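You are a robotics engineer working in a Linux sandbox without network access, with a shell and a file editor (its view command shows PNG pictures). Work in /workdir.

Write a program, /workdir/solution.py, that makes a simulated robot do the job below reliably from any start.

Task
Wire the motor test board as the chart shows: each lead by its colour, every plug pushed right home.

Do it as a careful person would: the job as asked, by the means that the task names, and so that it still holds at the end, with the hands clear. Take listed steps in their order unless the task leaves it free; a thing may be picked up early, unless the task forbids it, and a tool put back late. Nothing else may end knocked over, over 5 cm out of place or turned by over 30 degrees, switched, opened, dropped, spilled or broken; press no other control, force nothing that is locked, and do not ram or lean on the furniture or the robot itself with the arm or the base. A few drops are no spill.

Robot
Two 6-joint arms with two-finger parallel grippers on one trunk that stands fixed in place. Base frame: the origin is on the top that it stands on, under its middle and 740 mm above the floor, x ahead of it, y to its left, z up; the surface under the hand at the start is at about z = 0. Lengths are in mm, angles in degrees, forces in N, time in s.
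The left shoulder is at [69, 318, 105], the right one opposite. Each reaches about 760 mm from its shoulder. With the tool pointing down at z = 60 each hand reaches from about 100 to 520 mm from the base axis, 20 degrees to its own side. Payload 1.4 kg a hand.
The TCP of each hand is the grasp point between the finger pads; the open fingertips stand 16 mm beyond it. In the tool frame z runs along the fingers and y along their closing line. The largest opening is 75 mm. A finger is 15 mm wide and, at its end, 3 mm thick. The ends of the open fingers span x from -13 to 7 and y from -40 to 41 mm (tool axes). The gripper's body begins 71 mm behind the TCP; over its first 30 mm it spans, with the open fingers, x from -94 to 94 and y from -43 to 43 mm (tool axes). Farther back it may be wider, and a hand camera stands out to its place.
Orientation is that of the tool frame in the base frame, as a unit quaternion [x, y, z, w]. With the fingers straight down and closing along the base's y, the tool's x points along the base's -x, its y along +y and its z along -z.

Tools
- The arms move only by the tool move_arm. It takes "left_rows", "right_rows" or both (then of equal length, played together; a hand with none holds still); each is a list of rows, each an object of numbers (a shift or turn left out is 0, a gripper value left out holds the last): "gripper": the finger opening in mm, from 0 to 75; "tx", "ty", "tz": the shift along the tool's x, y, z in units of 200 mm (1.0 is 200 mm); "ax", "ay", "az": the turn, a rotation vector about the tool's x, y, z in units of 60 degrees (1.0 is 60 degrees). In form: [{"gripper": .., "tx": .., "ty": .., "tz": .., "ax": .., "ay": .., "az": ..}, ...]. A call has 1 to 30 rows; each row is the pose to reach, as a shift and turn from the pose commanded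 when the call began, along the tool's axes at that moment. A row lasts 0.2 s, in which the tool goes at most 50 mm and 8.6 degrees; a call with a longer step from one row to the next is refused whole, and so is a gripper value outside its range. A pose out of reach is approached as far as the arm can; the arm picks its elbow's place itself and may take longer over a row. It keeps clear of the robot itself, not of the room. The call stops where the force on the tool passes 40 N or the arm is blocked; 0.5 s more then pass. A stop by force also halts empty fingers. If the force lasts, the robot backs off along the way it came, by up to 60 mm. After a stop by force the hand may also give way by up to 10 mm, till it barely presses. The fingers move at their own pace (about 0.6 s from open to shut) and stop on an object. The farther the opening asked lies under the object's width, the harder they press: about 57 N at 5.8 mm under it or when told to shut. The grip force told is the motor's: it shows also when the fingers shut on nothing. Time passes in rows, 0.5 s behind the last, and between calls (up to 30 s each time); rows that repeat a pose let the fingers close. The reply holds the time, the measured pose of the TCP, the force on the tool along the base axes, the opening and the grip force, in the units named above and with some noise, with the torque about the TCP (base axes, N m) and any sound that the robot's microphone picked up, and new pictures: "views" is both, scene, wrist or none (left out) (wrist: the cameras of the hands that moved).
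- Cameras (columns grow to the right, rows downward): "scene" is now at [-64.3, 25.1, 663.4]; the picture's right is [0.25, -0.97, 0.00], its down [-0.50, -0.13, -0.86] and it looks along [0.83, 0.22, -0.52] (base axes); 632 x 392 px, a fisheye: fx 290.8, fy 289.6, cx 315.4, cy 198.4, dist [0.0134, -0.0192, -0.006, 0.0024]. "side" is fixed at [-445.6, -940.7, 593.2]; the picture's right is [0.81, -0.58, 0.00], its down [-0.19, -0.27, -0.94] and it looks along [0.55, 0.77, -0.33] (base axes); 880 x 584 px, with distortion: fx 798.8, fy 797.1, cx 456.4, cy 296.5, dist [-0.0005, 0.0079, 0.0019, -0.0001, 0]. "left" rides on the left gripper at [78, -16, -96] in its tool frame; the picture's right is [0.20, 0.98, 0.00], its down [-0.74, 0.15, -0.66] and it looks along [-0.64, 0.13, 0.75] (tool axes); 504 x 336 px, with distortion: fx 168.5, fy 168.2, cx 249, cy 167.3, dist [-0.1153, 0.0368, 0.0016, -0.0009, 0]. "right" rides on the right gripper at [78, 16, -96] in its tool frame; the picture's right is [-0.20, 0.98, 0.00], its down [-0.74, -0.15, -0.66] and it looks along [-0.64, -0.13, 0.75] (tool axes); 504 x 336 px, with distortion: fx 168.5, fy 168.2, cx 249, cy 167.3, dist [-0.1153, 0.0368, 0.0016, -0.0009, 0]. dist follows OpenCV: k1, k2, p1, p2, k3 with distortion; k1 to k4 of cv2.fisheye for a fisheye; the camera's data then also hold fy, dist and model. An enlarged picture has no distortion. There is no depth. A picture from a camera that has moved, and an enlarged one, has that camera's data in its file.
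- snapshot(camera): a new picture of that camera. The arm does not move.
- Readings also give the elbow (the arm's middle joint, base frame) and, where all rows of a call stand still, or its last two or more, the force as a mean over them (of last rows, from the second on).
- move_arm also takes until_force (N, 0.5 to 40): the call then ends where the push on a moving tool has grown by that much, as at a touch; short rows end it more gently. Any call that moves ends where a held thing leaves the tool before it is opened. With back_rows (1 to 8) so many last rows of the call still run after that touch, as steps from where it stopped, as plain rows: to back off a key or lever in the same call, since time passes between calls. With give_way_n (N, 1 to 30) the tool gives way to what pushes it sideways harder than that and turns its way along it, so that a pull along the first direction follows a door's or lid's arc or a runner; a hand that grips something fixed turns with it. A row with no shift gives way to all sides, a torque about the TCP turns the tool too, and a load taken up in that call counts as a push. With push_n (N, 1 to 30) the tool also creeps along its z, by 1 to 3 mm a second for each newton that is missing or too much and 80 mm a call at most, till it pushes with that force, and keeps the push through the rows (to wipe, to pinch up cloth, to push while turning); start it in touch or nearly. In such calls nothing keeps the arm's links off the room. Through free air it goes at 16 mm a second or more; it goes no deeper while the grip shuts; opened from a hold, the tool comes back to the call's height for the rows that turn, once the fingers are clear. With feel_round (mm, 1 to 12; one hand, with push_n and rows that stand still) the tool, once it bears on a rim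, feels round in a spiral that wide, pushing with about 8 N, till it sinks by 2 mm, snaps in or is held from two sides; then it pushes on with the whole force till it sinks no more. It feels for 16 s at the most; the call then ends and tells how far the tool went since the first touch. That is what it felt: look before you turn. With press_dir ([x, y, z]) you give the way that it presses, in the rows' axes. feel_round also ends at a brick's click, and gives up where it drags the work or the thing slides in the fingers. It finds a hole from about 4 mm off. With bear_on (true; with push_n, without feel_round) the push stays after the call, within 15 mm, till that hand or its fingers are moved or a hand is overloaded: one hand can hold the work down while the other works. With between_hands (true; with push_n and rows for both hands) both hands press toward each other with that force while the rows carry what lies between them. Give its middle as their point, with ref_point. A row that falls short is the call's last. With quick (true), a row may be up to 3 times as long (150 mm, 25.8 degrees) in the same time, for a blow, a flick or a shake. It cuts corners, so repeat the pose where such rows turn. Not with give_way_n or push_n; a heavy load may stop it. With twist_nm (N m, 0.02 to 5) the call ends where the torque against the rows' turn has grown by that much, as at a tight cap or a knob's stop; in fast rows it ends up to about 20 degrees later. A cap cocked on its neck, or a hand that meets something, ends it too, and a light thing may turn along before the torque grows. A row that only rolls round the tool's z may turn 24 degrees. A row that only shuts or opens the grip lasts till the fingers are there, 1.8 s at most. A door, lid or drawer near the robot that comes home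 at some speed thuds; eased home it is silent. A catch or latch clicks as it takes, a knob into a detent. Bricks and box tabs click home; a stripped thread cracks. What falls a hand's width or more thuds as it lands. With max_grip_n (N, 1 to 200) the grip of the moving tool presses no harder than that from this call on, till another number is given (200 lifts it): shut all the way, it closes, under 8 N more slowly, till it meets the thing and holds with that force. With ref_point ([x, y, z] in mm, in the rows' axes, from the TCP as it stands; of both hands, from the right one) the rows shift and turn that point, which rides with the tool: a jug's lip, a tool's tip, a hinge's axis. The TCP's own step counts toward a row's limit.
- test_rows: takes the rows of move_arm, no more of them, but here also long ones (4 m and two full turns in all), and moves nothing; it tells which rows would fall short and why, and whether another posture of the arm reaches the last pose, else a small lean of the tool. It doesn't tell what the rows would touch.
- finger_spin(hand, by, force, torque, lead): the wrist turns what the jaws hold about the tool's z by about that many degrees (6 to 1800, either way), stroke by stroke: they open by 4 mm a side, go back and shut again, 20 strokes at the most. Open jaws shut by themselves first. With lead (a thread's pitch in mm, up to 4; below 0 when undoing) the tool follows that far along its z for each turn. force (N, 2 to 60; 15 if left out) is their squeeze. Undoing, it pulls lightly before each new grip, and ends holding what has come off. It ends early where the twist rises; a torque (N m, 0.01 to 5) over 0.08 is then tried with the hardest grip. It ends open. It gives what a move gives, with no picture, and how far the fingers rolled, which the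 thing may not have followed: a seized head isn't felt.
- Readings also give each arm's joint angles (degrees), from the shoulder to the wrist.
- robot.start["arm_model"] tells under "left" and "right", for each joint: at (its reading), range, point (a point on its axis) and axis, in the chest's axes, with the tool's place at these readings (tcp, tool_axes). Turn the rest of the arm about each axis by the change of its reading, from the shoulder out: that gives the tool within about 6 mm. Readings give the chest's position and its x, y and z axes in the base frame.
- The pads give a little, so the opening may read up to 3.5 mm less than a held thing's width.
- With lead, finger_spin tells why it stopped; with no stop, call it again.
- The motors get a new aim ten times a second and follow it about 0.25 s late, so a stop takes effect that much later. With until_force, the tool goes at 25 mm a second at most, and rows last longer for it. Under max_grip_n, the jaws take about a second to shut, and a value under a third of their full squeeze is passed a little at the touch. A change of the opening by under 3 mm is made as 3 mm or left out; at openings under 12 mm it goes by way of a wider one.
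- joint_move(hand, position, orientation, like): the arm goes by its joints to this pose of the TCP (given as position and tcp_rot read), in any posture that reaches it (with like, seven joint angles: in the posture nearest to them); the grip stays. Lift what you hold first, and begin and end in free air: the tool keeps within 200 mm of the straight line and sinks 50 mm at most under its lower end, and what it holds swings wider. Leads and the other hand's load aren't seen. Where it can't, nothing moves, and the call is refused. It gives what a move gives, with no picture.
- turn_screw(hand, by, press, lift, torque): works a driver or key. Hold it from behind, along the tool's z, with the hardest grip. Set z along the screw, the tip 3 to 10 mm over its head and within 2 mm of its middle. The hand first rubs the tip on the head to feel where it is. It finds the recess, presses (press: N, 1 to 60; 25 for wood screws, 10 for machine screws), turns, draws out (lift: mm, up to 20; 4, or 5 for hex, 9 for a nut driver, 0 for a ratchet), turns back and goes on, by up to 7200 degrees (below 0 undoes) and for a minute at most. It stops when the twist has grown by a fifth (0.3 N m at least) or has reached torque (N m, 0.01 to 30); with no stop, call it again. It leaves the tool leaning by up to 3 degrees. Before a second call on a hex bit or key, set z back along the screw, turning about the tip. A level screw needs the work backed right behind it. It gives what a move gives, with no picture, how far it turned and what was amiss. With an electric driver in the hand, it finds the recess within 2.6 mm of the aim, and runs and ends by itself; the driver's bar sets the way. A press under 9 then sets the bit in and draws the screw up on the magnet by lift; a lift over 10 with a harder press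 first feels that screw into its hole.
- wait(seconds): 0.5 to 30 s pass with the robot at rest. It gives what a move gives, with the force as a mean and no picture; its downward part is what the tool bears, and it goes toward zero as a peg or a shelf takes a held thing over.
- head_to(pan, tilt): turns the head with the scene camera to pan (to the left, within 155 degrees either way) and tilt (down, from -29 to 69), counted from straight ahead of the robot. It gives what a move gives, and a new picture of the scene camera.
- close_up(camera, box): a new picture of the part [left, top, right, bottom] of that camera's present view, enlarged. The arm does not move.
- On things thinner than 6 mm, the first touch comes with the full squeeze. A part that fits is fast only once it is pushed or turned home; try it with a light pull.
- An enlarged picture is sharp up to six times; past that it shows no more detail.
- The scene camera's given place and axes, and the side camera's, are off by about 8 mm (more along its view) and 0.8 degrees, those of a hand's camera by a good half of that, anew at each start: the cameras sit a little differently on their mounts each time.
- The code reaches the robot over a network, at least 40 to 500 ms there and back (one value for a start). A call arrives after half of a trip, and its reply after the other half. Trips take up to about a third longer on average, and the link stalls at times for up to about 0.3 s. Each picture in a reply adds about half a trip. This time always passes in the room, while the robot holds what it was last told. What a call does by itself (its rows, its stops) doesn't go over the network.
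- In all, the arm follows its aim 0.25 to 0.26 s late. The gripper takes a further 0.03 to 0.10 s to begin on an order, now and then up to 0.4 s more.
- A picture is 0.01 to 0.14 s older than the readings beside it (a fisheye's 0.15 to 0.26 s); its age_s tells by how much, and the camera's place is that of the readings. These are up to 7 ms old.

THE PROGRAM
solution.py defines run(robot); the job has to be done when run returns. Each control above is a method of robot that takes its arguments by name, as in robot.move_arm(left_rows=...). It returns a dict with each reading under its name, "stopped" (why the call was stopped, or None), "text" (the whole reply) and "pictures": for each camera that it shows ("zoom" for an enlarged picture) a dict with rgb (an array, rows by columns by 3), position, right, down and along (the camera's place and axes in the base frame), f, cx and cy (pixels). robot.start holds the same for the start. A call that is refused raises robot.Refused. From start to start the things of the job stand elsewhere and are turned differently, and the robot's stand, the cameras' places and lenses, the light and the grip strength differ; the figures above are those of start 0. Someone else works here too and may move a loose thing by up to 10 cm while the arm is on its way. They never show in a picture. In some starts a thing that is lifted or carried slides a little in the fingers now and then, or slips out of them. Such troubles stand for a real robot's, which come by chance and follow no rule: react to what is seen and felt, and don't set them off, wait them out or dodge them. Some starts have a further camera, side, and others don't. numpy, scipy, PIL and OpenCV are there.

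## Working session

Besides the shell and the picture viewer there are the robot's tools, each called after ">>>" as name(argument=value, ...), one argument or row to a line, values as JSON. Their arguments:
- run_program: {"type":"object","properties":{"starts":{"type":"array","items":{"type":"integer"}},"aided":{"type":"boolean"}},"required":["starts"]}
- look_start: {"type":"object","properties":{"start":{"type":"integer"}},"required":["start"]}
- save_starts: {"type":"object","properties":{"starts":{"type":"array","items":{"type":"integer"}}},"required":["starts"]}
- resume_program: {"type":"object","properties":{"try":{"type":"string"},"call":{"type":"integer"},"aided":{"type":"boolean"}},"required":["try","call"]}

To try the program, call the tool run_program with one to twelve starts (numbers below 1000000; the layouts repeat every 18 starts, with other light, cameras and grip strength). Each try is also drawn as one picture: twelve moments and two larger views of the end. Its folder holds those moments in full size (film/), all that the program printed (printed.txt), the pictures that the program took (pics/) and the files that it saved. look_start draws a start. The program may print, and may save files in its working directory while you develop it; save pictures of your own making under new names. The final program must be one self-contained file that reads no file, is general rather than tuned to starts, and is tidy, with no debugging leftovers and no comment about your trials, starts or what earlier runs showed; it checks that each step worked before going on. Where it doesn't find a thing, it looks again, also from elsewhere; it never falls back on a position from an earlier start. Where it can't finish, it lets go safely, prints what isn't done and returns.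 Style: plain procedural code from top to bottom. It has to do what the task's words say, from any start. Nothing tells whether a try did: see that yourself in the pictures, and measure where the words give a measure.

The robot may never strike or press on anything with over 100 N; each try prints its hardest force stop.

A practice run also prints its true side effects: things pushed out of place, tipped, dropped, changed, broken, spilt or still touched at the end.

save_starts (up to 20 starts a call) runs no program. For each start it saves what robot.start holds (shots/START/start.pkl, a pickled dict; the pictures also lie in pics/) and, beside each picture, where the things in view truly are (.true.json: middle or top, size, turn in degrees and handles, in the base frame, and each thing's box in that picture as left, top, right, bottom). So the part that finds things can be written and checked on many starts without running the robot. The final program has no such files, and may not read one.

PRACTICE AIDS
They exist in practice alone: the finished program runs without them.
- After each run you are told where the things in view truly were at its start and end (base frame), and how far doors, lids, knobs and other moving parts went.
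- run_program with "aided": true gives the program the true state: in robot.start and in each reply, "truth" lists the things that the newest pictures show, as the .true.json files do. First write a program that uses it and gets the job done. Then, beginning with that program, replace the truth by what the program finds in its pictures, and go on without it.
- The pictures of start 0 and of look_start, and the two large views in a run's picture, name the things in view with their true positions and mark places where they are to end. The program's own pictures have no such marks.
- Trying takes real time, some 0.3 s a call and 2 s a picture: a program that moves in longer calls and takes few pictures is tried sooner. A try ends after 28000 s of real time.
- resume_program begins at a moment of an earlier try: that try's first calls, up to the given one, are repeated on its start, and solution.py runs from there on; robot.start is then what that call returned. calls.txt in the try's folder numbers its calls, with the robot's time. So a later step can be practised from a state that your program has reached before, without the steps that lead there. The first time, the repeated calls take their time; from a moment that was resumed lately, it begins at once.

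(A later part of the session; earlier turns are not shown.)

```bash
cd /workdir && ls && wc -l src/*.py && cat src/p9_run.py && cat build.sh
```

```text
__pycache__
ba.pkl
ba.py
black.pkl
boards.pkl
build.sh
cal.pkl
cal.py
cal2.pkl
cloth.py
dbg.py
downs.py
drops.py
e.py
e1.py
e2.py
e3.py
e4.py
e5.py
e50.py
e51.py
e52.py
e6.py
e7.py
e8.py
ed.py
ends.py
ev.py
hd_black.pkl
hd_white.pkl
kin.py
last.py
lg.py
lib0.py
loops.py
m1.py
m10.py
m11.py
m12.py
m13.py
m14.py
m2.py
m3.py
m4.py
m5.py
m6.py
m7.py
m8.py
m9.py
mkbw.py
mock.py
mock2.py
mont.py
off.py
old
picks.py
pics
pics.py
pops.py
proud.pkl
proud.py
runs
selfedge.pkl
shots
show.py
sm.py
solution.py
src
src_024
src_026
src_044
src_046
src_047
src_050
src_051
src_052
src_053
src_054
src_058
src_060
st_black.pkl
st_white.pkl
start0
sw2.py
swings.py
t.py
t1.py
t10.py
t11.py
t12.py
t13.py
t14.py
t15.py
t16.py
t17.py
t18.py
t19.py
t2.py
t20.py
t21.py
t22.py
t23.py
t3.py
t4.py
t5.py
t6.py
t7.py
t8.py
t9.py
t_far.py
t_trail.py
tails.py
tails2.py
tails3.py
tcal.py
tfind.py
theld.py
util.py
v
vis0.py
wd_black.pkl
wd_white.pkl
x_fit.py
zm.py
zs.py
   141 src/p1_head.py
   228 src/p2_arm.py
   346 src/p3_cam.py
   495 src/p4_see.py
   587 src/p5_job.py
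   268 src/p9_run.py
  2065 total

# ---------------------------------------------------------------- the job

def empty_sockets(job, colour):
    """The sockets that a lead has yet to go into, the outer one first."""
    return sorted(set(job["wiring"][colour]) - set(job["seated"]), key=lambda name: -length(SOCKETS[name]))


def filled_sockets(job, colour):
    return [name for name in job["wiring"][colour] if name in job["seated"]]


def plausible(job, colour, found):
    """Those finds that are within their lead's reach and have not turned out to be something else."""
    tethers = [socket_place(job["board"], name) for name in filled_sockets(job, colour)]
    return [(plug, quality) for plug, quality in found
            if all(length(plug[0] - other) > 12 for other in job["mistaken"])
            and all(length(plug[0] - tether) < 280 for tether in tethers)]


def among_leads(job, colour, place):
    """Whether a place is under or right beside the arch of another lead, which the fingers might catch."""
    arches = [[socket_place(job["board"], name) for name in filled_sockets(job, other)]
              for other in job["wiring"] if other != colour]
    return any(length((np.linspace(ends[0], ends[-1], 9) - place)[:, :2]).min() < 60 for ends in arches if ends)


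def look_for(job, colour, place, size):
    """The loose plugs of a colour that the head sees round a place, each with how clear it is."""
    place = at_height(place, 0)
    found = plausible(job, colour, find_plugs(job, look_from_head(job, place, size), colour, place, size + 30))
    if size <= 150:
        return found
    closer = []
    for (middle, _), _ in found[:3]:
        if all(quality < 0.65 for _, quality in closer):
            closer += look_for(job, colour, middle, 150)
    return closer


def locate(job, colour):
    """The loose plugs of a colour; the head looks where they last were, then all over, round the arms."""
    x, y, _ = job["board"]
    tethers = [socket_place(job["board"], name) for name in filled_sockets(job, colour)]
    wide = tethers or [(450, y + 440), (220, y + 450), (480, y - 420), (x, y), (200, y - 420)]
    looks = [(place, 150, stance) for place in job["last seen"].get(colour, []) for stance in STANCES]
    looks += [(place, 330, stance) for stance in STANCES[:3 - len(tethers)] for place in wide]
    found, done = [], []
    for place, size, stance in looks:
        if any(place is other for other in done):
            continue
        hand = "left" if place[1] > 0 else "right"
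        park(job, other_hand(hand))
        park(job, hand, stance)
        found = distinct_plugs(found + look_for(job, colour, place, size), 0)
        if size <= 150 and in_sight(job, {"place": job["eye"]}, ball(at_height(place, 0), 50)).all():
            done.append(place)
        elif size <= 150 and stance != STANCES[-1] and all(length(plug[0] - place) > 50 for plug, _ in found):
            continue
        enough = 0.52 if size <= 150 else 0 if place is wide[-1] else 0.65
        if any(quality > enough for _, quality in found):
            job["last seen"][colour] = [found[0][0][0]]
            return [plug for plug, quality in found[:2 - len(tethers)] if quality > 0.65 * found[0][1]]
    job["mistaken"].clear()
    return []


def search_by_hand(job, colour):
    """The loose plugs of a colour that a hand's camera shows from above where they last were."""
    for place in job["last seen"].get(colour, []):
        place = at_height(place, 20)
        hand = min(HANDS, key=lambda each: reach_of(each, place))

        def outlook(pose):
            shown = in_picture(hand_camera(job, hand, pose), place + at_height(110 * circle(8), 0), 20).sum()
            return 20 * clear(job, hand, pose, 40, 25) + shown - length(pose[0] - place) / 60

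        azimuths = heading(place - ARM_BASE[hand]) + np.array([0, 40, -40, 80, -80])
        below = [(place - back * direction(azimuth), tool_rotation(azimuth, 0))
                 for azimuth in azimuths for back in (30, 70, 110, 150)]
        poses = [true_pose(job, hand, raised(job, hand, pose, 175)) for pose in below]
        park(job, other_hand(hand))
        found = plausible(job, colour, look_closely(job, hand, colour, max(poses, key=outlook), place, 170))
        if found and found[0][1] > 0.42:
            return [plug for plug, quality in found[:2] if quality > 0.8 * found[0][1]]
    return []


def take_turn(job, hand):
    park(job, other_hand(hand))
    job["busy"] = hand


def draw_from_heap(job, colour, plugs):
    """Draw a little at a lead that runs into a cloth right behind a plug, to see that the cloth stays behind.

    Returns whether there was such a plug.
    """
    def covered(plug):
        return (heap_height(job, plug[0] + np.arange(25, -76, -5)[:, None] * unit(at_height(plug[1], 0))) > 0).sum()

    suspects = [plug for plug in plugs if 0 < covered(plug) <= 11]
    if not suspects:
        return False
    plug = max(suspects, key=covered)
    hand, before = min(HANDS, key=lambda each: plan_grasp(job, each, plug)[0]), covered(plug)
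    take_turn(job, hand)
    held = pick(job, hand, colour, plug)
    rotation = true_pose(job, hand)[1]
    for shift in (75 * UP, 45 * unit(at_height(plug[1], 0)) + 8 * UP):
        slide(job, hand, (plug[0] + shift - rotation @ held[0], rotation), 15)
    let_go(job, hand)
    park(job, hand)
    find_heaps(job)
    if covered(plug) > before + 4:
        job["caught"].add(colour)
        raise Trouble("it is caught in a cloth and would drag it out of place")
    job["last seen"][colour] = [plug[0]]
    return True


def take_plug(job, colour):
    """Get a plug of a lead into a hand: a loose one or, to lay the lead afresh, the one that is plugged in."""
    def cost(hand, plug):
        detour = 0 if hand in able[0] else 110 if hand in able[-1] else 200
        return plan_grasp(job, hand, plug)[0] + 400 * among_leads(job, colour, plug[0]), detour

    able, filled = [takers(job, name) for name in empty_sockets(job, colour)], filled_sockets(job, colour)
    searches = (search_by_hand, locate) if job["tries"] == 3 else (locate, search_by_hand)
    limit = 400 if filled and job["tries"] % 4 else np.inf
    choices = []
    for search in () if filled and job["tries"] % 5 == 0 else searches:
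        plugs = search(job, colour)
        for _ in range(2):
            if not filled and draw_from_heap(job, colour, plugs):
                plugs = search(job, colour)
        choices = [(cost(hand, plug), hand, plug) for plug in plugs for hand in HANDS]
        choices = [choice for choice in choices if choice[0][0] < limit]
        if choices:
            break
    job["setbacks"] += not choices
    if choices:
        _, hand, plug = min(choices, key=lambda choice: sum(choice[0]))
    elif filled and takers(job, filled[0]):
        hand = takers(job, filled[0])[0]
    else:
        raise Trouble("no loose plug is in sight and within reach")
    take_turn(job, hand)
    return hand, pick(job, hand, colour, plug) if choices else pull_out(job, hand, filled[0])


def next_plug(job, colour):
    """Put a plug into one of its lead's empty sockets, or else move it to where that can be done."""
    hand, held = take_plug(job, colour)
    sockets = sorted(empty_sockets(job, colour), key=lambda name: hand not in takers(job, name))
    hands = takers(job, sockets[0]) or [hand]
    wall = find_wall(job, hand, held, socket_place(job["board"], sockets[0]))
    if not (hand in hands and wall and firmly_held(job, hand, held)):
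        put_down(job, hand, held, colour, hand if hand in hands else hands[0])
        return
    if len(sockets) == 2:
        lay_other_plug(job, hand, colour, sockets)
    held, views, azimuth = stand_up(job, hand, held, colour, sockets[0])
    plug_in(job, hand, held, colour, views, sockets[0], azimuth)
    job["seated"][sockets[0]] = colour
    job["tries"] = 0
    let_go(job, hand)


def free_hand(job, colour):
    """After a mishap, put down whatever the busy hand holds and draw it off."""
    hand = job["busy"]
    job["last seen"][colour] = [true_pose(job, hand)[0], *job["last seen"].get(colour, [])[:1]]
    with contextlib.suppress(Trouble):
        if holds_lead(job, hand, 13.5):
            set_grip(job, hand, 0, 15)
            put_down(job, hand, job["held"], colour, hand)
            return
    with contextlib.suppress(Trouble):
        let_go(job, hand)


def wire(job, colour):
    """Plug in both ends of a lead, trying again after each mishap."""
    job["tries"] = job["setbacks"] = 0
    for _ in range(20):
        try:
            if colour in job["caught"] or job["setbacks"] == 5 or not empty_sockets(job, colour):
                return
            inspect(job)
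            job["tries"] += 1
            job["pressed"].clear()
            next_plug(job, colour)
        except Trouble as trouble:
            print(f"{colour} lead: {trouble}")
            free_hand(job, colour)


def press_all(job):
    """Push each plug home once more, since a tug on its lead may have drawn it out a little without a sound."""
    for choice in (0, 3, 4):
        tasks = [(hand, name) for name in set(job["seated"]) - job["pressed"] for hand in takers(job, name)[:1]]
        for hand, name in sorted(tasks):
            try:
                inspect(job)
                if name in job["seated"]:
                    press_again(job, hand, name, choice)
                    job["pressed"].add(name)
            except Trouble as trouble:
                print(f"Pressing home: {trouble}")
                with contextlib.suppress(Trouble):
                    let_go(job, hand)


def new_job(robot):
    job = {"robot": robot, "reply": robot.start, "whole": robot.start["pictures"],
           "wiring": {}, "chart": None, "walls": [], "heaps": np.zeros((200, 400)),
           "seated": {}, "snapped": 0, "home depth": HOME_DEPTH, "seated looks": {}, "last seen": {}, "caught": set(),
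           "trails": {}, "put down": [], "mistaken": [], "failed grasps": [], "failed pushes": [], "pressed": set(),
           "busy": "left", "held": held_at(PAD, HELD_ANGLE), "tether": None}
    job["eye"] = as_view(job["whole"]["scene"])["place"]
    job["command"] = {hand: read_joints(job, hand) for hand in HANDS}
    job["camera"] = {hand: in_frame(as_view(job["whole"][hand]), read_pose(job, hand)) for hand in HANDS}
    return job


def prepare(job):
    """Find the board, read the chart and calibrate; returns whether all that worked."""
    cameras = ("scene",) + HANDS
    job.update(offset=dict.fromkeys(HANDS, np.zeros(6)), shift=dict.fromkeys(HANDS, np.zeros(3)),
               mount=dict.fromkeys(cameras, np.zeros(6)), balance={camera: np.ones(3) for camera in cameras})
    try:
        find_board(job)
        for hand in HANDS:
            park(job, hand)
            anchor(job, hand)
        survey(job)
        calibrate(job)
        survey(job)
        remember_board(job)
    except Trouble as trouble:
        print(f"Getting ready: {trouble}")
        return False
    return True


def lead_order(job):
    """Far sockets before near ones, and inner before outer."""
    first = {colour: SOCKETS[names[0]] for colour, names in job["wiring"].items()}
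    return sorted(first, key=lambda colour: (-first[colour][0], abs(first[colour][1])))


def run(robot):
    job = new_job(robot)
    if not any(prepare(job) for _ in range(3)):
        print("Not done: no lead is plugged in.")
        return
    for _ in range(3):
        for colour in lead_order(job):
            wire(job, colour)
        press_all(job)
        with contextlib.suppress(Trouble):
            inspect(job)
        missing = [f"{colour} into {name}" for colour in job["wiring"] for name in empty_sockets(job, colour)]
        if not missing:
            print("The board is wired as the chart shows.")
            return
    print("Not done: " + ", ".join(missing) + ".")
#!/bin/sh
cd /workdir
if [ -n "$1" ]; then cat src/p*.py dbg.py "$@" > solution.py; else cat src/p*.py > solution.py; fi
python3 -m py_compile solution.py && (python3 -m pyflakes solution.py 2>/dev/null | grep -v redefin | head; true)
```

```bash
cd /workdir && cat src/p1_head.py src/p2_arm.py
```

```text
"""Wire the motor test board as its chart shows.

The robot finds the board, reads the chart and calibrates its arms and cameras
on the sockets. Then, plug by plug, it picks the plug off the table, swings it
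upright between the fingers against the side of a block, aims the pin with the
hand's camera and pushes until the plug snaps home.

Lengths are in mm and angles in degrees. A pose is (position, rotation matrix).
A plug is (middle, unit vector toward its pin). All state lives in the dict `job`.
"""
import contextlib
import itertools

import cv2
import numpy as np
from scipy import ndimage
from scipy.optimize import least_squares
from scipy.spatial.transform import Rotation

# The board, in its own frame: origin under POWER, x toward the motors.
SOCKETS = {
    "A": (116, 114), "B": (116, 38), "C": (116, -38), "D": (116, -114),
    "1": (42, 78), "2": (42, 28), "3": (42, -28), "4": (42, -78), "POWER": (0, 0),
    "BATTERY": (-72, 90), "FUSE IN": (-72, -40), "FUSE OUT": (-72, -108),
}
PATTERN = np.array(list(SOCKETS.values()), float)
TOP = 30.0
# Boxes are (x from, x to, y from, y to, height).
PLATE = (-123, 177, -180, 180, 12)
BLOCKS = [(-25, 59, -104, 104, TOP), (-104, -56, 60, 140, TOP), (-104, -56, -138, -14, TOP)]
MOTORS = [box for y in (114, 38, -38, -114)
          for box in ((90, 166, y - 28, y + 28, TOP), (135, 165, y - 22, y + 20, 50))]
DRIVER_GREEN = np.array([0.83, 1.0, 0.79])
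TABLE_WARMTH = 0.26  # log(red / blue) of the table's wood
# The chart draws the board to scale; these are its sheet's corners in that drawing.
SHEET = np.array([[213, 210], [213, -210], [-126, -210], [-126, 210]], float)

# A plug's outline: distance from its middle toward the pin, and radius there.
PLUG_ALONG = np.array([-22.5, -13.5, -13.4, -11.0, 13.5, 13.6, 22.5])
PLUG_RADIUS = np.array([2.5, 3.5, 4.5, 5.9, 5.9, 2.75, 2.75])
PIN_END, SHOULDER, HEEL, BODY_RADIUS, PIN_RADIUS = 22.5, 13.5, -11.0, 5.9, 2.75
HOME_DEPTH = 7.7  # the least that a pin which is right home seems to sink, going by the arm's readings
SWING_ARM = PIN_END - PIN_RADIUS - HEEL
HANG_OUT, HANG_DOWN = 55.0, 215.0  # where a lead's other end hangs from the hand that holds one plug
CARRY_HEIGHT, STRAIGHT_HEIGHT, ABOVE_LEADS = 330.0, 255.0, 190.0
SLACK_LEAD = 195.0  # up to this distance between its plugs, a lead does not pull
HUES = {"red": 2, "yellow": 47, "green": 135, "blue": 222}
# How far a plug's hue may be off, and the saturations from which it begins to count and counts fully.
TINTS = {"red": (16, 0.4, 0.57), "yellow": (17, 0.56, 0.67), "green": (35, 0.3, 0.47), "blue": (25, 0.38, 0.55)}

# The arms.
HANDS = ("left", "right")
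ARM_BASE = {"left": np.array([60.0, 300, 105]), "right": np.array([60.0, -300, 105])}
MIRROR = {"left": -1, "right": 1}
SHOULDER_OUT, UPPER_ARM, FOREARM, WRIST, ELBOW_BEND = 20.0, 264.0, 252.25, 74.0, 13.76
WRIST_TO_TCP = np.array([44.0, 0, 166.3])
JOINT_MIN = np.array([-148.0, -88, 37, -88, 2, -118])
JOINT_MAX = np.array([173.0, 118, 175, 88, 178, 118])
COMMAND_RANGE = (JOINT_MIN - [0, 0, 5, 0, 0, 0], JOINT_MAX)
JOINT_STEP = np.array([5.0, 5, 6, 7, 7, 7])
STIFFNESS = np.radians([80, 80, 80, 12, 12, 12])  # N m per degree
FRICTION = np.array([0.25, 0.65, 0.7, 0.6, 0.5, 0.35])  # degrees that a joint trails its command
MOST_LOAD = np.array([2.0, 1.5, 2, 10, 6, 6])  # degrees that a joint may be left behind while the tool is led on
SAG = np.array([0, 0.07, 0.07, 0.5, 1.0, 0])  # degrees per N m that the readings miss
LINK_MASS = np.array([1.47, 0.98, 0.47, 0.4, 0.7])
NEAREST = 205.0  # a raised hand keeps this far from its arm's base
STANCES = ((50, 215), (-35, 380), (10, 400))  # where a hand waits: degrees to its own side, and reach
UP = np.array([0.0, 0, 1])
PAD = np.array([0.0, 0, 10])  # where the fingers press on a plug's heel, in the tool's frame
LIGHT_GRIP = 1.5  # N; lets a plug swing between the pads
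HELD_ANGLE = 20.0  # held at this angle to the fingers, a plug points about straight away from the wrist


class Trouble(Exception):
    """A step did not work; the text says how."""


# ---------------------------------------------------------------- geometry

def unit(v):
    v = np.asarray(v, float)
    return v / np.maximum(np.linalg.norm(v, axis=-1, keepdims=True), 1e-9)


def length(v):
    return np.linalg.norm(v, axis=-1)


def turn(vector):
    """Rotation matrix of a rotation vector in degrees."""
    return cv2.Rodrigues(np.radians(np.asarray(vector, float)))[0]


def turn_between(first, second):
    """Rotation vector, in the first frame's axes, that takes it to the second."""
    return np.degrees(cv2.Rodrigues(first.T @ second)[0].ravel())


def heading(v):
    return np.degrees(np.arctan2(v[1], v[0]))


def direction(azimuth, elevation=0.0):
    a, e = np.broadcast_arrays(np.radians(azimuth), np.radians(elevation))
    return np.stack([np.cos(a) * np.cos(e), np.sin(a) * np.cos(e), np.sin(e)], -1)


def wrap(angle):
    return (angle + 180) % 360 - 180


def at_height(points, z):
    xy = np.asarray(points, float)[..., :2]
    return np.concatenate([xy, np.full_like(xy[..., :1], z)], -1)


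def circle(count):
    return direction(np.arange(count) * 360 / count)[:, :2]


def ramp(value, zero, one):
    return np.clip((value - zero) / (one - zero), 0, 1)


def tool_rotation(azimuth, tilt):
    """Fingers down, swung by tilt toward azimuth; the camera is on the opposite side."""
    return turn([0, 0, azimuth]) @ turn([0, 180 - tilt, 0])


def from_board(board, points):
    return np.asarray(points, float) @ turn([0, 0, board[2]]).T + at_height(board, 0)


def to_board(board, points):
    return (np.asarray(points, float) - at_height(board, 0)) @ turn([0, 0, board[2]])


def socket_place(board, name):
    return from_board(board, at_height(SOCKETS[name], TOP))


# ---------------------------------------------------------------- arm model

def chain(hand, joints):
    """Each joint's axis and a point on it, and the tool's pose."""
    mirror = MIRROR[hand]
    swing = turn([0, 0, mirror * joints[0]])
    pitches = np.cumsum(joints[1:4]) - [0, ELBOW_BEND, 0]
    points = [ARM_BASE[hand], ARM_BASE[hand] + SHOULDER_OUT * swing[:, 0]]
    for link, pitch in zip((UPPER_ARM, FOREARM, WRIST), np.radians(pitches)):
        points.append(points[-1] + link * (np.sin(pitch) * swing[:, 0] + np.cos(pitch) * UP))
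    wrist = swing @ turn([0, pitches[2], 0])
    tool = wrist @ turn([mirror * (joints[4] - 90), 0, 0]) @ turn([0, 0, mirror * joints[5]])
    axes = [mirror * UP, *[swing[:, 1]] * 3, mirror * wrist[:, 0], mirror * tool[:, 2]]
    return np.array(axes), np.array(points + points[-1:]), (points[-1] + tool @ WRIST_TO_TCP, tool)


def pose_of(hand, joints):
    return chain(hand, joints)[2]


def joints_of(hand, pose):
    """Inverse of pose_of; beyond the arm's reach the elbow comes out straight."""
    mirror = MIRROR[hand]
    wrist = pose[0] - pose[1] @ WRIST_TO_TCP - ARM_BASE[hand]
    tool = turn([0, 0, -heading(wrist)]) @ pose[1]
    pitch = np.arctan2(tool[0, 2], tool[2, 2]) % (2 * np.pi)
    out = np.hypot(wrist[0], wrist[1]) - SHOULDER_OUT - WRIST * np.sin(pitch)
    rise = wrist[2] - WRIST * np.cos(pitch)
    cosine = (out ** 2 + rise ** 2 - UPPER_ARM ** 2 - FOREARM ** 2) / (2 * UPPER_ARM * FOREARM)
    elbow = np.arccos(min(1.0, max(-1.0, cosine)))
    shoulder = np.arctan2(out, rise) - np.arctan2(FOREARM * np.sin(elbow), UPPER_ARM + FOREARM * np.cos(elbow))
    joints = [mirror * np.arctan2(wrist[1], wrist[0]), shoulder, elbow, pitch - shoulder - elbow,
              mirror * np.arctan2(-tool[1, 2], np.hypot(tool[1, 0], tool[1, 1])),
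              mirror * np.arctan2(tool[1, 0], tool[1, 1])]
    return np.degrees(joints) + [0, 0, ELBOW_BEND, -ELBOW_BEND, 90, 0]


def levers(hand, joints, point):
    """How far a point that rides with the tool moves per radian of each joint (6 by 3)."""
    axes, pivots, _ = chain(hand, joints)
    return np.cross(axes, point - pivots)


def droop(hand, joints):
    """How far the arm's weight bends each joint beyond its reading."""
    axes, pivots, (_, tool) = chain(hand, joints)
    centres = np.vstack([(pivots[1:5] + pivots[2:6]) / 2, pivots[5] + tool @ [10, 0, 80]])
    moments = np.array([LINK_MASS[max(j - 1, 0):] @ (centres[max(j - 1, 0):] - pivots[j]) for j in range(6)])
    return SAG * 9.81e-3 * (axes[:, 1] * moments[:, 0] - axes[:, 0] * moments[:, 1])


def read_pose(job, hand):
    reply = job["reply"]
    return np.array(reply[hand + "_position"], float), Rotation.from_quat(reply[hand + "_tcp_rot"]).as_matrix()


def read_joints(job, hand):
    return joints_of(hand, read_pose(job, hand))


def true_pose(job, hand, joints=None):
    """Where the tool really is when the motors stand at these angles (default: now)."""
    joints = read_joints(job, hand) if joints is None else joints
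    position, rotation = pose_of(hand, joints + job["offset"][hand] + droop(hand, joints))
    return position + job["shift"][hand], rotation


def motor_angles(job, hand, pose):
    joints = joints_of(hand, (pose[0] - job["shift"][hand], pose[1]))
    return joints - job["offset"][hand] - droop(hand, joints)


def reach_of(hand, place):
    return length((place - ARM_BASE[hand])[:2])


def other_hand(hand):
    return HANDS[hand == "left"]


def slack(job, hand, pose):
    """Degrees left to the nearest joint limit at a pose; below 0 it is out of reach."""
    joints = joints_of(hand, (pose[0] - job["shift"][hand], pose[1]))
    motors = joints - job["offset"][hand]
    return min((motors - JOINT_MIN).min(), (JOINT_MAX - motors).min(), joints[2] - JOINT_MIN[2])


# ---------------------------------------------------------------- moving

def call(job, control, **arguments):
    """Use a control of the robot, and keep count of the plugs that are heard to snap in and to pop out."""
    try:
        reply = getattr(job["robot"], control)(**arguments)
    except job["robot"].Refused as refusal:
        raise Trouble(f"{control} was refused: {refusal}") from None
    if "left_position" in reply:
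        job["reply"] = reply
    for line in reply["text"].splitlines():
        if line.startswith("heard"):
            job["snapped"] += line.count("snap") - line.count("pop")
    return reply


def anchor(job, hand):
    """Command the arm by its joints to stay where it is; afterwards the command is known exactly."""
    joints = job["command"][hand] = read_joints(job, hand)
    position, rotation = pose_of(hand, joints)
    with contextlib.suppress(Trouble):
        call(job, "joint_move", hand=hand, position=position.tolist(),
             orientation=Rotation.from_matrix(rotation).as_quat().tolist(), like=np.insert(joints, 2, 0).tolist())


def settle(job, hand):
    """Let the arm come to rest in free air and see that it stands where it was told to."""
    call(job, "wait", seconds=0.5)
    if (np.abs(job["command"][hand] - read_joints(job, hand)) > 1.5 * FRICTION + 0.5).any():
        anchor(job, hand)


def as_rows(job, hand, path):
    """The rows that take the present command through a list of motor angles."""
    origin, axes = pose_of(hand, job["command"][hand])
    poses = [pose_of(hand, joints) for joints in path]
    rows = [np.r_[(position - origin) @ axes / 200, turn_between(axes, rotation) / 60] for position, rotation in poses]
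    return [dict(zip(("tx", "ty", "tz", "ax", "ay", "az"), row.tolist())) for row in rows]


def would_obey(job, hand, aim):
    """Whether the robot would take a command in full; it cuts one short that leads into its own body."""
    rows = as_rows(job, hand, np.linspace(job["command"][hand], np.clip(aim, *COMMAND_RANGE), 7)[1:])
    short_rows = call(job, "test_rows", **{hand + "_rows": rows})["text"].partition("(")[0]
    return str(len(rows)) not in short_rows


def drive(job, hand, aims, step=40.0, grip=None, **options):
    """Command a list of motor angles in turn, in rows of at most step mm."""
    path = [job["command"][hand]]
    for aim in aims:
        for count in itertools.count(1):
            between = np.linspace(path[-1], np.clip(aim, *COMMAND_RANGE), count + 1)
            poses = [pose_of(hand, joints) for joints in between]
            if all(length(b[0] - a[0]) <= step and length(turn_between(a[1], b[1])) <= 8.3
                   for a, b in zip(poses, poses[1:])):
                break
        path += list(between[1:])
    for first in range(1, len(path), 30):
        rows = as_rows(job, hand, path[first:first + 30])
        job["command"][hand] = path[first + len(rows) - 1]
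        if grip is not None:
            rows[0]["gripper"] = float(grip)
        reply = call(job, "move_arm", **{hand + "_rows": rows}, **options)
        if reply["stopped"]:
            anchor(job, hand)
            raise Trouble(reply["stopped"])


def move(job, hand, poses, **options):
    """Take the real tool through poses, leading each joint by what its friction holds back."""
    last, aims = read_joints(job, hand), []
    for pose in poses:
        joints = motor_angles(job, hand, pose)
        aims.append(joints + FRICTION * np.clip((joints - last) / 0.15, -1, 1))
        last = joints
    drive(job, hand, aims, **options)
    if np.abs(job["command"][hand] - read_joints(job, hand)).max() > 12:
        anchor(job, hand)
        raise Trouble("the arm does not follow")


def line(start, end, step=25.0):
    """Poses along the straight way from one pose (left out) to another."""
    spin = turn_between(start[1], end[1])
    count = int(max(length(end[0] - start[0]) / step, length(spin) / 7)) + 1
    return [(start[0] + part * (end[0] - start[0]), start[1] @ turn(part * spin))
            for part in np.arange(1, count + 1) / count]


def slide(job, hand, pose, step=25.0, **options):
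    move(job, hand, line(true_pose(job, hand), pose, step), **options)


def press_on(job, hand, pose):
    """Step toward a pose against a resistance, keeping up the load that each joint bears already."""
    joints, aim = read_joints(job, hand), motor_angles(job, hand, pose)
    lead = job["command"][hand] - joints
    load = np.clip(lead - np.clip(lead, -FRICTION, FRICTION), -MOST_LOAD, MOST_LOAD)
    drive(job, hand, [aim + load + FRICTION * np.clip((aim - joints) / 0.15, -1, 1)], step=12)


def tool_point(pose, point):
    return pose[0] + pose[1] @ point


def pushing(hand, joints, point, force):
    """The command that makes a point of the tool push with a force while the motors stand at these angles."""
    return joints + levers(hand, joints, tool_point(pose_of(hand, joints), point)) @ force / 1000 / STIFFNESS


def come_down(job, hand, point, target, tolerance, beyond):
    """Aim a point of the tool at a target with the wrist, then lower it there from the shoulder."""
    for tries_left in range(7, -1, -1):
        joints, command = read_joints(job, hand), job["command"][hand].copy()
        arms = np.radians(levers(hand, joints, tool_point(pose_of(hand, joints), point))[[1, 3, 4]])
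        change = np.linalg.solve(arms.T, target - tool_point(true_pose(job, hand), point))
        misses = np.abs(change[1:]) * length(arms[1:])
        if misses.max() < tolerance or not tries_left:
            break
        for joint, angle, miss in zip((3, 4), change[1:], misses):
            if miss >= tolerance:
                lead = max(FRICTION[joint], np.sign(angle) * (command[joint] - joints[joint]))
                command[joint] = joints[joint] + np.clip(angle + np.sign(angle) * lead, -5, 5)
        drive(job, hand, [command])
    joints[1] += change[0] + FRICTION[1] + min(beyond / length(arms[0]), beyond / 5)
    drive(job, hand, [joints], step=8)


def relax(job, hand):
    drive(job, hand, [read_joints(job, hand)])


def set_grip(job, hand, opening, force=200):
    drive(job, hand, [job["command"][hand]], grip=opening, max_grip_n=force)


def opening(job, hand):
    return job["reply"][hand + "_opening"]
```

```bash
cd /workdir && sed -n 1,300p src/p5_job.py
```

```text
# ---------------------------------------------------------------- picking

def grasp_pose(job, plug, tilt, roll=0, twist=0, along=HEEL):
    """The tool's pose with its pads on a loose plug and its tips as low as the plug's underside."""
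    azimuth = heading(plug[1]) + 180 + twist
    rotation = turn(roll * direction(azimuth)) @ tool_rotation(azimuth, tilt)
    grip = plug[0] + along * plug[1]
    corners = grip + (list(itertools.product((-3, 5), (-4, 4), (16,))) - PAD) @ rotation.T
    floor = np.clip(ground(job, corners).max(), grip[2] - BODY_RADIUS, grip[2] - 3)
    return grip - rotation @ PAD + (floor - corners[:, 2].min()) * UP, rotation


def as_held(pose, plug):
    """A plug in the tool's frame, once the fingers have shut on it at a pose."""
    way = unit(plug[1] @ pose[1] * [1, 0, 1])
    return (plug[0] + HEEL * plug[1] - pose[0]) @ pose[1] * [1, 0, 1] - HEEL * way, way


def backed_off(pose, distance):
    return pose[0] + distance * unit(UP - pose[1][:, 2]), pose[1]


def can_stand(job, hand, pose, gap):
    """Whether the tool can come down to a pose."""
    above = backed_off(pose, 45)
    # A tool that leans to one side lands on its lower finger and sinks as it shuts.
    landed = (pose[0] + (gap / 2 - 2) * abs(pose[1][2, 1]) * UP, pose[1])
    return (slack(job, hand, pose) > 3 and slack(job, hand, above) > 1
            and clear(job, hand, landed, gap, 10) and clear(job, hand, above, gap + 12, 10))


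def grasp_choices(job, hand, plug):
    """(cost, pose, room between the fingers) of the grasps within reach.

    From a cost of 200 on, a grasp is only good for moving the plug.
    """
    def failures(rotation):
        return sum(180 if length(turn_between(rotation, failed)) < 20 else 110
                   for place, failed in job["failed grasps"] if length(plug[0] - place) < 12)

    lying = hinge(plug)[2] < ground(job, hinge(plug)) + 11
    for tilt, roll, twist in itertools.product(range(-25, 46, 7), (0, 9, -9, 18, -18, 28, -28), range(0, 360, 15)):
        first = grasp_pose(job, plug, tilt, roll, twist)
        skew = np.degrees(np.arcsin(min(abs(plug[1] @ first[1][:, 1]), 1)))
        if skew > 46 or slack(job, hand, first) < 2:
            continue
        awkward = roll ** 2 / (3 if lying else 12) + 1.5 * skew + failures(first[1])
        held = as_held(first, plug)
        costs = [(200 + abs(tilt) + abs(along) + 3 * max(HEEL - along, 0),
                  grasp_pose(job, plug, tilt, roll, twist, along)) for along in (-7, 4, 12, -18, -27)]
        if 10 < held_angle(held) < 100 and skew < 31 and swings_safely(held):
            costs.append((0.8 * abs(tilt + 11) + 0.4 * (held_angle(held) - 80), first))
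        for (cost, pose), (gap, risk) in itertools.product(costs, ((28, 0), (22, 20), (16, 100), (9, 250))):
            yield awkward + cost + risk, pose, gap
    # Alongside a ledge, a plug can still be nipped by fingers that lean far away from it.
    for tilt, roll, twist, skew in itertools.product((0, 12, -12, 24), (35, -35), (0, 180), (0, 15, -15)):
        rotation = grasp_pose(job, plug, tilt, roll, twist + skew)[1]
        yield 255 + 2 * abs(tilt) + abs(skew) + failures(rotation), (plug[0] - 15 * rotation[:, 2], rotation), 16


def plan_grasp(job, hand, plug, like=None):
    """The best of a hand's grasp choices that has room; rather one that is like a given pose."""
    def rank(choice):
        return choice[0] + (length(turn_between(like[1], choice[1][1])) if like else 0)

    for cost, pose, gap in sorted(grasp_choices(job, hand, plug), key=rank):
        if can_stand(job, hand, pose, gap):
            return cost, pose, gap
    return np.inf, None, None


def holds_plug(job, hand):
    return 7.5 < opening(job, hand) < 12


def holds_lead(job, hand, widest=12):
    return 0.45 < opening(job, hand) < widest


def pick(job, hand, colour, plug):
    """Take up a loose plug; returns the plug in the tool's frame."""
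    _, pose, gap = plan_grasp(job, hand, plug)
    for _ in range(4):
        if pose is None:
            raise Trouble("the plug is out of reach")
        planned = pose
        found = look_closely(job, hand, colour, backed_off(pose, 45), plug[0], 55)
        if not found:
            job["mistaken"].append(plug[0])
            raise Trouble("the plug is not where it seemed to be")
        plug, _ = min(found, key=lambda other: length(other[0][0] - plug[0]) - 150 * other[1])
        _, pose, gap = plan_grasp(job, hand, plug, planned)
        if pose and length(pose[0] - planned[0]) < 20 and length(turn_between(pose[1], planned[1])) < 22:
            break
    else:
        raise Trouble("the plug does not show clearly")
    # Beside another plug the fingers open so little that one of them wedges in between.
    crowded = sum(length(other[0] - tool_point(pose, PAD)) < 26 for other, _ in found) > 1
    slide(job, hand, (pose[0] + 22 * UP, pose[1]), 15, grip=16 if crowded else np.clip(gap - 2, 18, 24))
    come_down(job, hand, PAD, tool_point(pose, PAD), 1.3, 4)
    # A finger that has landed on something may get past it with the jaws nearly shut.
    if tool_point(true_pose(job, hand), PAD)[2] > tool_point(pose, PAD)[2] + 1.6 and not crowded:
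        relax(job, hand)
        set_grip(job, hand, 14)
        come_down(job, hand, PAD, tool_point(pose, PAD), 2.5, 4)
    if tool_point(true_pose(job, hand), PAD)[2] < tool_point(pose, PAD)[2] + 11:
        set_grip(job, hand, 0)
    if not holds_lead(job, hand):
        job["failed grasps"].append((plug[0], pose[1]))
        raise Trouble("the fingers did not close on the plug alone")
    job["held"] = as_held(true_pose(job, hand), plug)
    position, rotation = backed_off(pose, 45)
    for name in filled_sockets(job, colour):
        job["tether"] = socket_place(job["board"], name) + 45 * UP
        position = position + 0.08 * at_height(job["tether"] - position, 0)
    slide(job, hand, (position, rotation), 15)
    return job["held"]


def let_go(job, hand):
    """Open the fingers a little and draw them off."""
    relax(job, hand)
    set_grip(job, hand, 26)
    job["tether"] = None
    slide(job, hand, backed_off(true_pose(job, hand), 55), 15)


# ---------------------------------------------------------------- standing a plug up

def held_angle(held):
    return np.degrees(np.arctan2(held[1][0], held[1][2]))


def hinge(held):
    """The point that a held plug turns about between the pads."""
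    return held[0] + HEEL * held[1]


def held_at(point, angle):
    way = turn([0, angle, 0]) @ UP
    return point - HEEL * way, way


def look_at_held(job, hand, held):
    """An enlarged picture of the held plug's front end, as a view in the tool's frame."""
    pose = true_pose(job, hand)
    return in_frame(look_from_hand(job, hand, ball(tool_point(pose, held[0] + SHOULDER * held[1]), 20)), pose)


def held_image(view, colour, held):
    """The three colours of a close picture of a held plug, and its tint."""
    light, body = cv2.GaussianBlur(np.log(view["rgb"] + 15), (0, 0), 1.2), tint(view, colour, held[0])[..., 0]
    if colour == "black":  # a pin in the shade is as neutral as the body, but not as dark
        body *= ramp(light[..., 1] - np.percentile(light[..., 1], 2), 0.65, 0.35)
    return np.dstack([light, body])


def front_score(view, image, middles, ways):
    """How well the edges and the tint in an image fit the shoulders and pins of plugs."""
    rays = unit(middles + SHOULDER * ways - view["place"])
    sides = unit(np.cross(ways, rays))[:, None]
    forward = np.cross(rays[:, None], sides)
    away = (ways * rays).sum(-1)[:, None, None]
    squash = np.abs(away) + 0.02
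    # A probe lies on a circle round the plug: (along the plug, radius, angle from straight ahead).
    probes = [(SHOULDER - 0.1, BODY_RADIUS - 0.1, angle) for angle in (12, 34, 46, 58)]
    probes += [(11, BODY_RADIUS, 90), (19.5, PIN_RADIUS, 90), (20.7, PIN_RADIUS, 90)]
    probes += [(PIN_END, 1.75, angle) for angle in (5, 18, 32, 45)]
    along, radius, angle = np.array([(a, r, side * b) for a, r, b in probes for side in (-1, 1)]).T[..., None]
    sine, cosine = np.sin(np.radians(angle)), np.cos(np.radians(angle))
    points = middles[:, None] + along * ways[:, None] + radius * (sine * sides + squash * cosine * forward)
    # A pin that points toward the camera hides the middle of the shoulder and shows its own foot.
    points[:, :2] += np.minimum(away, 0) * 8.2 * forward
    normals = 0.2 * unit(squash * sine * sides + cosine * forward)
    steps = sample(image, to_pixel(view, points - normals)) - sample(image, to_pixel(view, points + normals))
    edges = length(steps[..., :3])
    inside, outside = (sample(image, to_pixel(view, (points + out * normals)[:, :10]))[..., 3] for out in (-3, 3))
    return (edges / (edges + 0.4)).mean(1) + (inside - outside) @ np.r_[0.05, 0.05, [0.015] * 8]


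def fit_held(views, colour, held, slide_spread, angle_spread):
    """The held plug as the pictures show it, given what was expected and how surely; and how clear it is."""
    images = [held_image(view, colour, held) for view in views]

    def plugs(changes):
        along, across, aside, angle = changes.T[..., None]
        ways = direction(0, 90 - held_angle(held) - angle[:, 0])
        return hinge(held) + (along - HEEL) * ways + across * np.cross([0, 1, 0], ways) + aside * [0, 1, 0], ways

    def score(changes):
        middles, ways = plugs(changes)
        fits = np.mean([front_score(view, image, middles, ways) for view, image in zip(views, images)], 0)
        off_the_pads = np.maximum(hinge((middles, ways)) - [5, 2, 14], 0).sum(1)
        return fits - 0.02 * off_the_pads - 0.015 * np.log1p((changes / [slide_spread, 1, 1, angle_spread]) ** 2).sum(1)

    angles = np.arange(-9, 112, 3) - held_angle(held)
    grid = np.array(list(itertools.product(np.arange(-16, 16, 0.35), (0,), np.arange(-3, 4) * 0.55, angles)))
    fits = [best_of(score, start, [0.3, 0.5, 0.2, 1.2], 6, 120) for start in grid[score(grid).argsort()[-8:]]]
    best, clearness = max(fits, key=lambda fit: fit[1])
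    middles, ways = plugs(best[None])
    return (middles[0], ways[0]), clearness


def swing_pose(held, wall, part):
    """The tool's pose when part (0 to 1) of the swing against a wall is done."""
    spot, normal = wall
    first_tilt = max(HELD_ANGLE, held_angle(held) - 55)
    rotation = tool_rotation(heading(normal), first_tilt + min(part, 1) * (HELD_ANGLE - first_tilt))
    lean = (held_angle(held) - first_tilt) * (1 - part)
    heel = spot + PIN_RADIUS * normal + SWING_ARM * direction(heading(normal), 90 - lean) - lean / 25 * UP
    return heel - rotation @ hinge(held), rotation


def swing(job, hand, held, wall, beyond):
    """Hold the plug lightly and draw its pin against a wall until the plug stands upright."""
    def out(pose):
        return (tool_point(pose, hinge(held)) - wall[0]) @ wall[1] - PIN_RADIUS

    position, rotation = swing_pose(held, wall, 0)
    start = (position + 6.5 * wall[1], rotation)
    travel(job, hand, (start[0] + 18 * UP, rotation))
    come_down(job, hand, PAD, tool_point(start, PAD), 1.8, 0)
    set_grip(job, hand, 0, LIGHT_GRIP)
    if opening(job, hand) > 12:
        raise Trouble("a cable is pinched together with the plug")
    if opening(job, hand) < 10.9:
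        set_grip(job, hand, 0, 1)
    parts = np.linspace(1, 0, 21)
    outs = [out(swing_pose(held, wall, part)) for part in parts]
    for _ in range(13):
        # A plug that wedges the pads apart gives way all at once, so its swing ends early and in short steps.
        left, jerky = out(true_pose(job, hand)), opening(job, hand) > 11.3
        if left < 2.5 + 4 * jerky - beyond:
            break
        ahead = max(left - (3 if jerky and left < 16 else 7), -2 - beyond)
        position, rotation = pose = swing_pose(held, wall, min(np.interp(left, outs, parts) + 0.08, 1))
        press_on(job, hand, (position + (ahead - out(pose)) * wall[1], rotation))
    set_grip(job, hand, 0)
    slide(job, hand, (true_pose(job, hand)[0] + 6 * wall[1] + 24 * UP, rotation), 12)


def firmly_held(job, hand, held, farthest=14.5):
    x, _, z = hinge(held)
    return holds_plug(job, hand) and -12 < x < 4.5 and -1 < z < farthest and 1 < held_angle(held) < 106


def swings_safely(held):
    """Whether a plug's hinge keeps clear of the pads' edges, above all of the sloping one that it creeps toward."""
    x, _, z = hinge(held)
    return z < 13.7 and z - x < 15.5


def see_held(job, hand, colour, expected):
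    """The held plug and the views that show it; in doubt, the hand shows it against other backgrounds too."""
    views = []
    for looks_left in range(2, -1, -1):
        views.append(look_at_held(job, hand, expected))
        held, clearness = fit_held(views, colour, expected, 3, 8)
        if not looks_left or clearness > 0.5 and (len(views) > 1 or length(pin_end(held) - pin_end(expected)) < 7):
            break
        position, rotation = true_pose(job, hand)
        travel(job, hand, true_pose(job, hand, raised(job, hand, (position, rotation), position[2] + 22)))
    job["held"] = held
    if clearness < 0.27 or not firmly_held(job, hand, held):
        raise Trouble("the plug has slipped in the fingers")
    return held, views


def find_wall(job, hand, held, near):
    """A spot on a block's side, near a place, where a hand can swing its plug: (spot, normal)."""
    sides = []
    for x0, x1, y0, y1, _ in BLOCKS:
        sides += [((x, y), azimuth) for x, azimuth in ((x0, 180), (x1, 0)) for y in np.arange(y0 + 14, y1 - 13, 12)]
        sides += [((x, y), azimuth) for y, azimuth in ((y0, -90), (y1, 90)) for x in np.arange(x0 + 14, x1 - 13, 10)]
    walls = [(from_board(job["board"], at_height(place, TOP - 9)), direction(azimuth + job["board"][2]))
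             for place, azimuth in sides]
    for wall in sorted(walls, key=lambda wall: length(wall[0] - near)):
        cable = wall[0] + np.array([[28], [44], [60]]) * wall[1] + 49 * UP
        if ground(job, cable[0]) < TOP and room_around(job, cable).min() > 14 and all(
                can_stand(job, hand, swing_pose(held, wall, part), 24) for part in (0, 0.5, 1)):
            return wall
    return None


def stand_up(job, hand, held, colour, target):
    """Bring the held plug in line with the fingers; returns it, the views that show it so, and its way in.

    This is done on the way from the lead's other end to the target socket, so that a loose end stays where it was laid.
    """
    socket, expected, filled = socket_place(job["board"], target), held, filled_sockets(job, colour)
    ends = [socket_place(job["board"], name) for name in filled] or job["last seen"][colour]
    near = socket + (0.5 if filled else 0.4) * (ends[0] - socket)
    wall = find_wall(job, hand, held, near)
    rotation = swing_pose(held, wall, 0)[1]
    # A lead is drawn up straight first where its loop would otherwise lean over a socket that is still needed.
    crowded = any(0 < length(socket_place(job["board"], name) - socket) < 60
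                  for name in set(SOCKETS) - set(job["seated"]))
    height = 90 if not filled else STRAIGHT_HEIGHT if crowded else None
    travel(job, hand, (at_height(wall[0], TOP + 16) - rotation @ pin_end(held), rotation), height)
    if job["snapped"] < len(job["seated"]):
```

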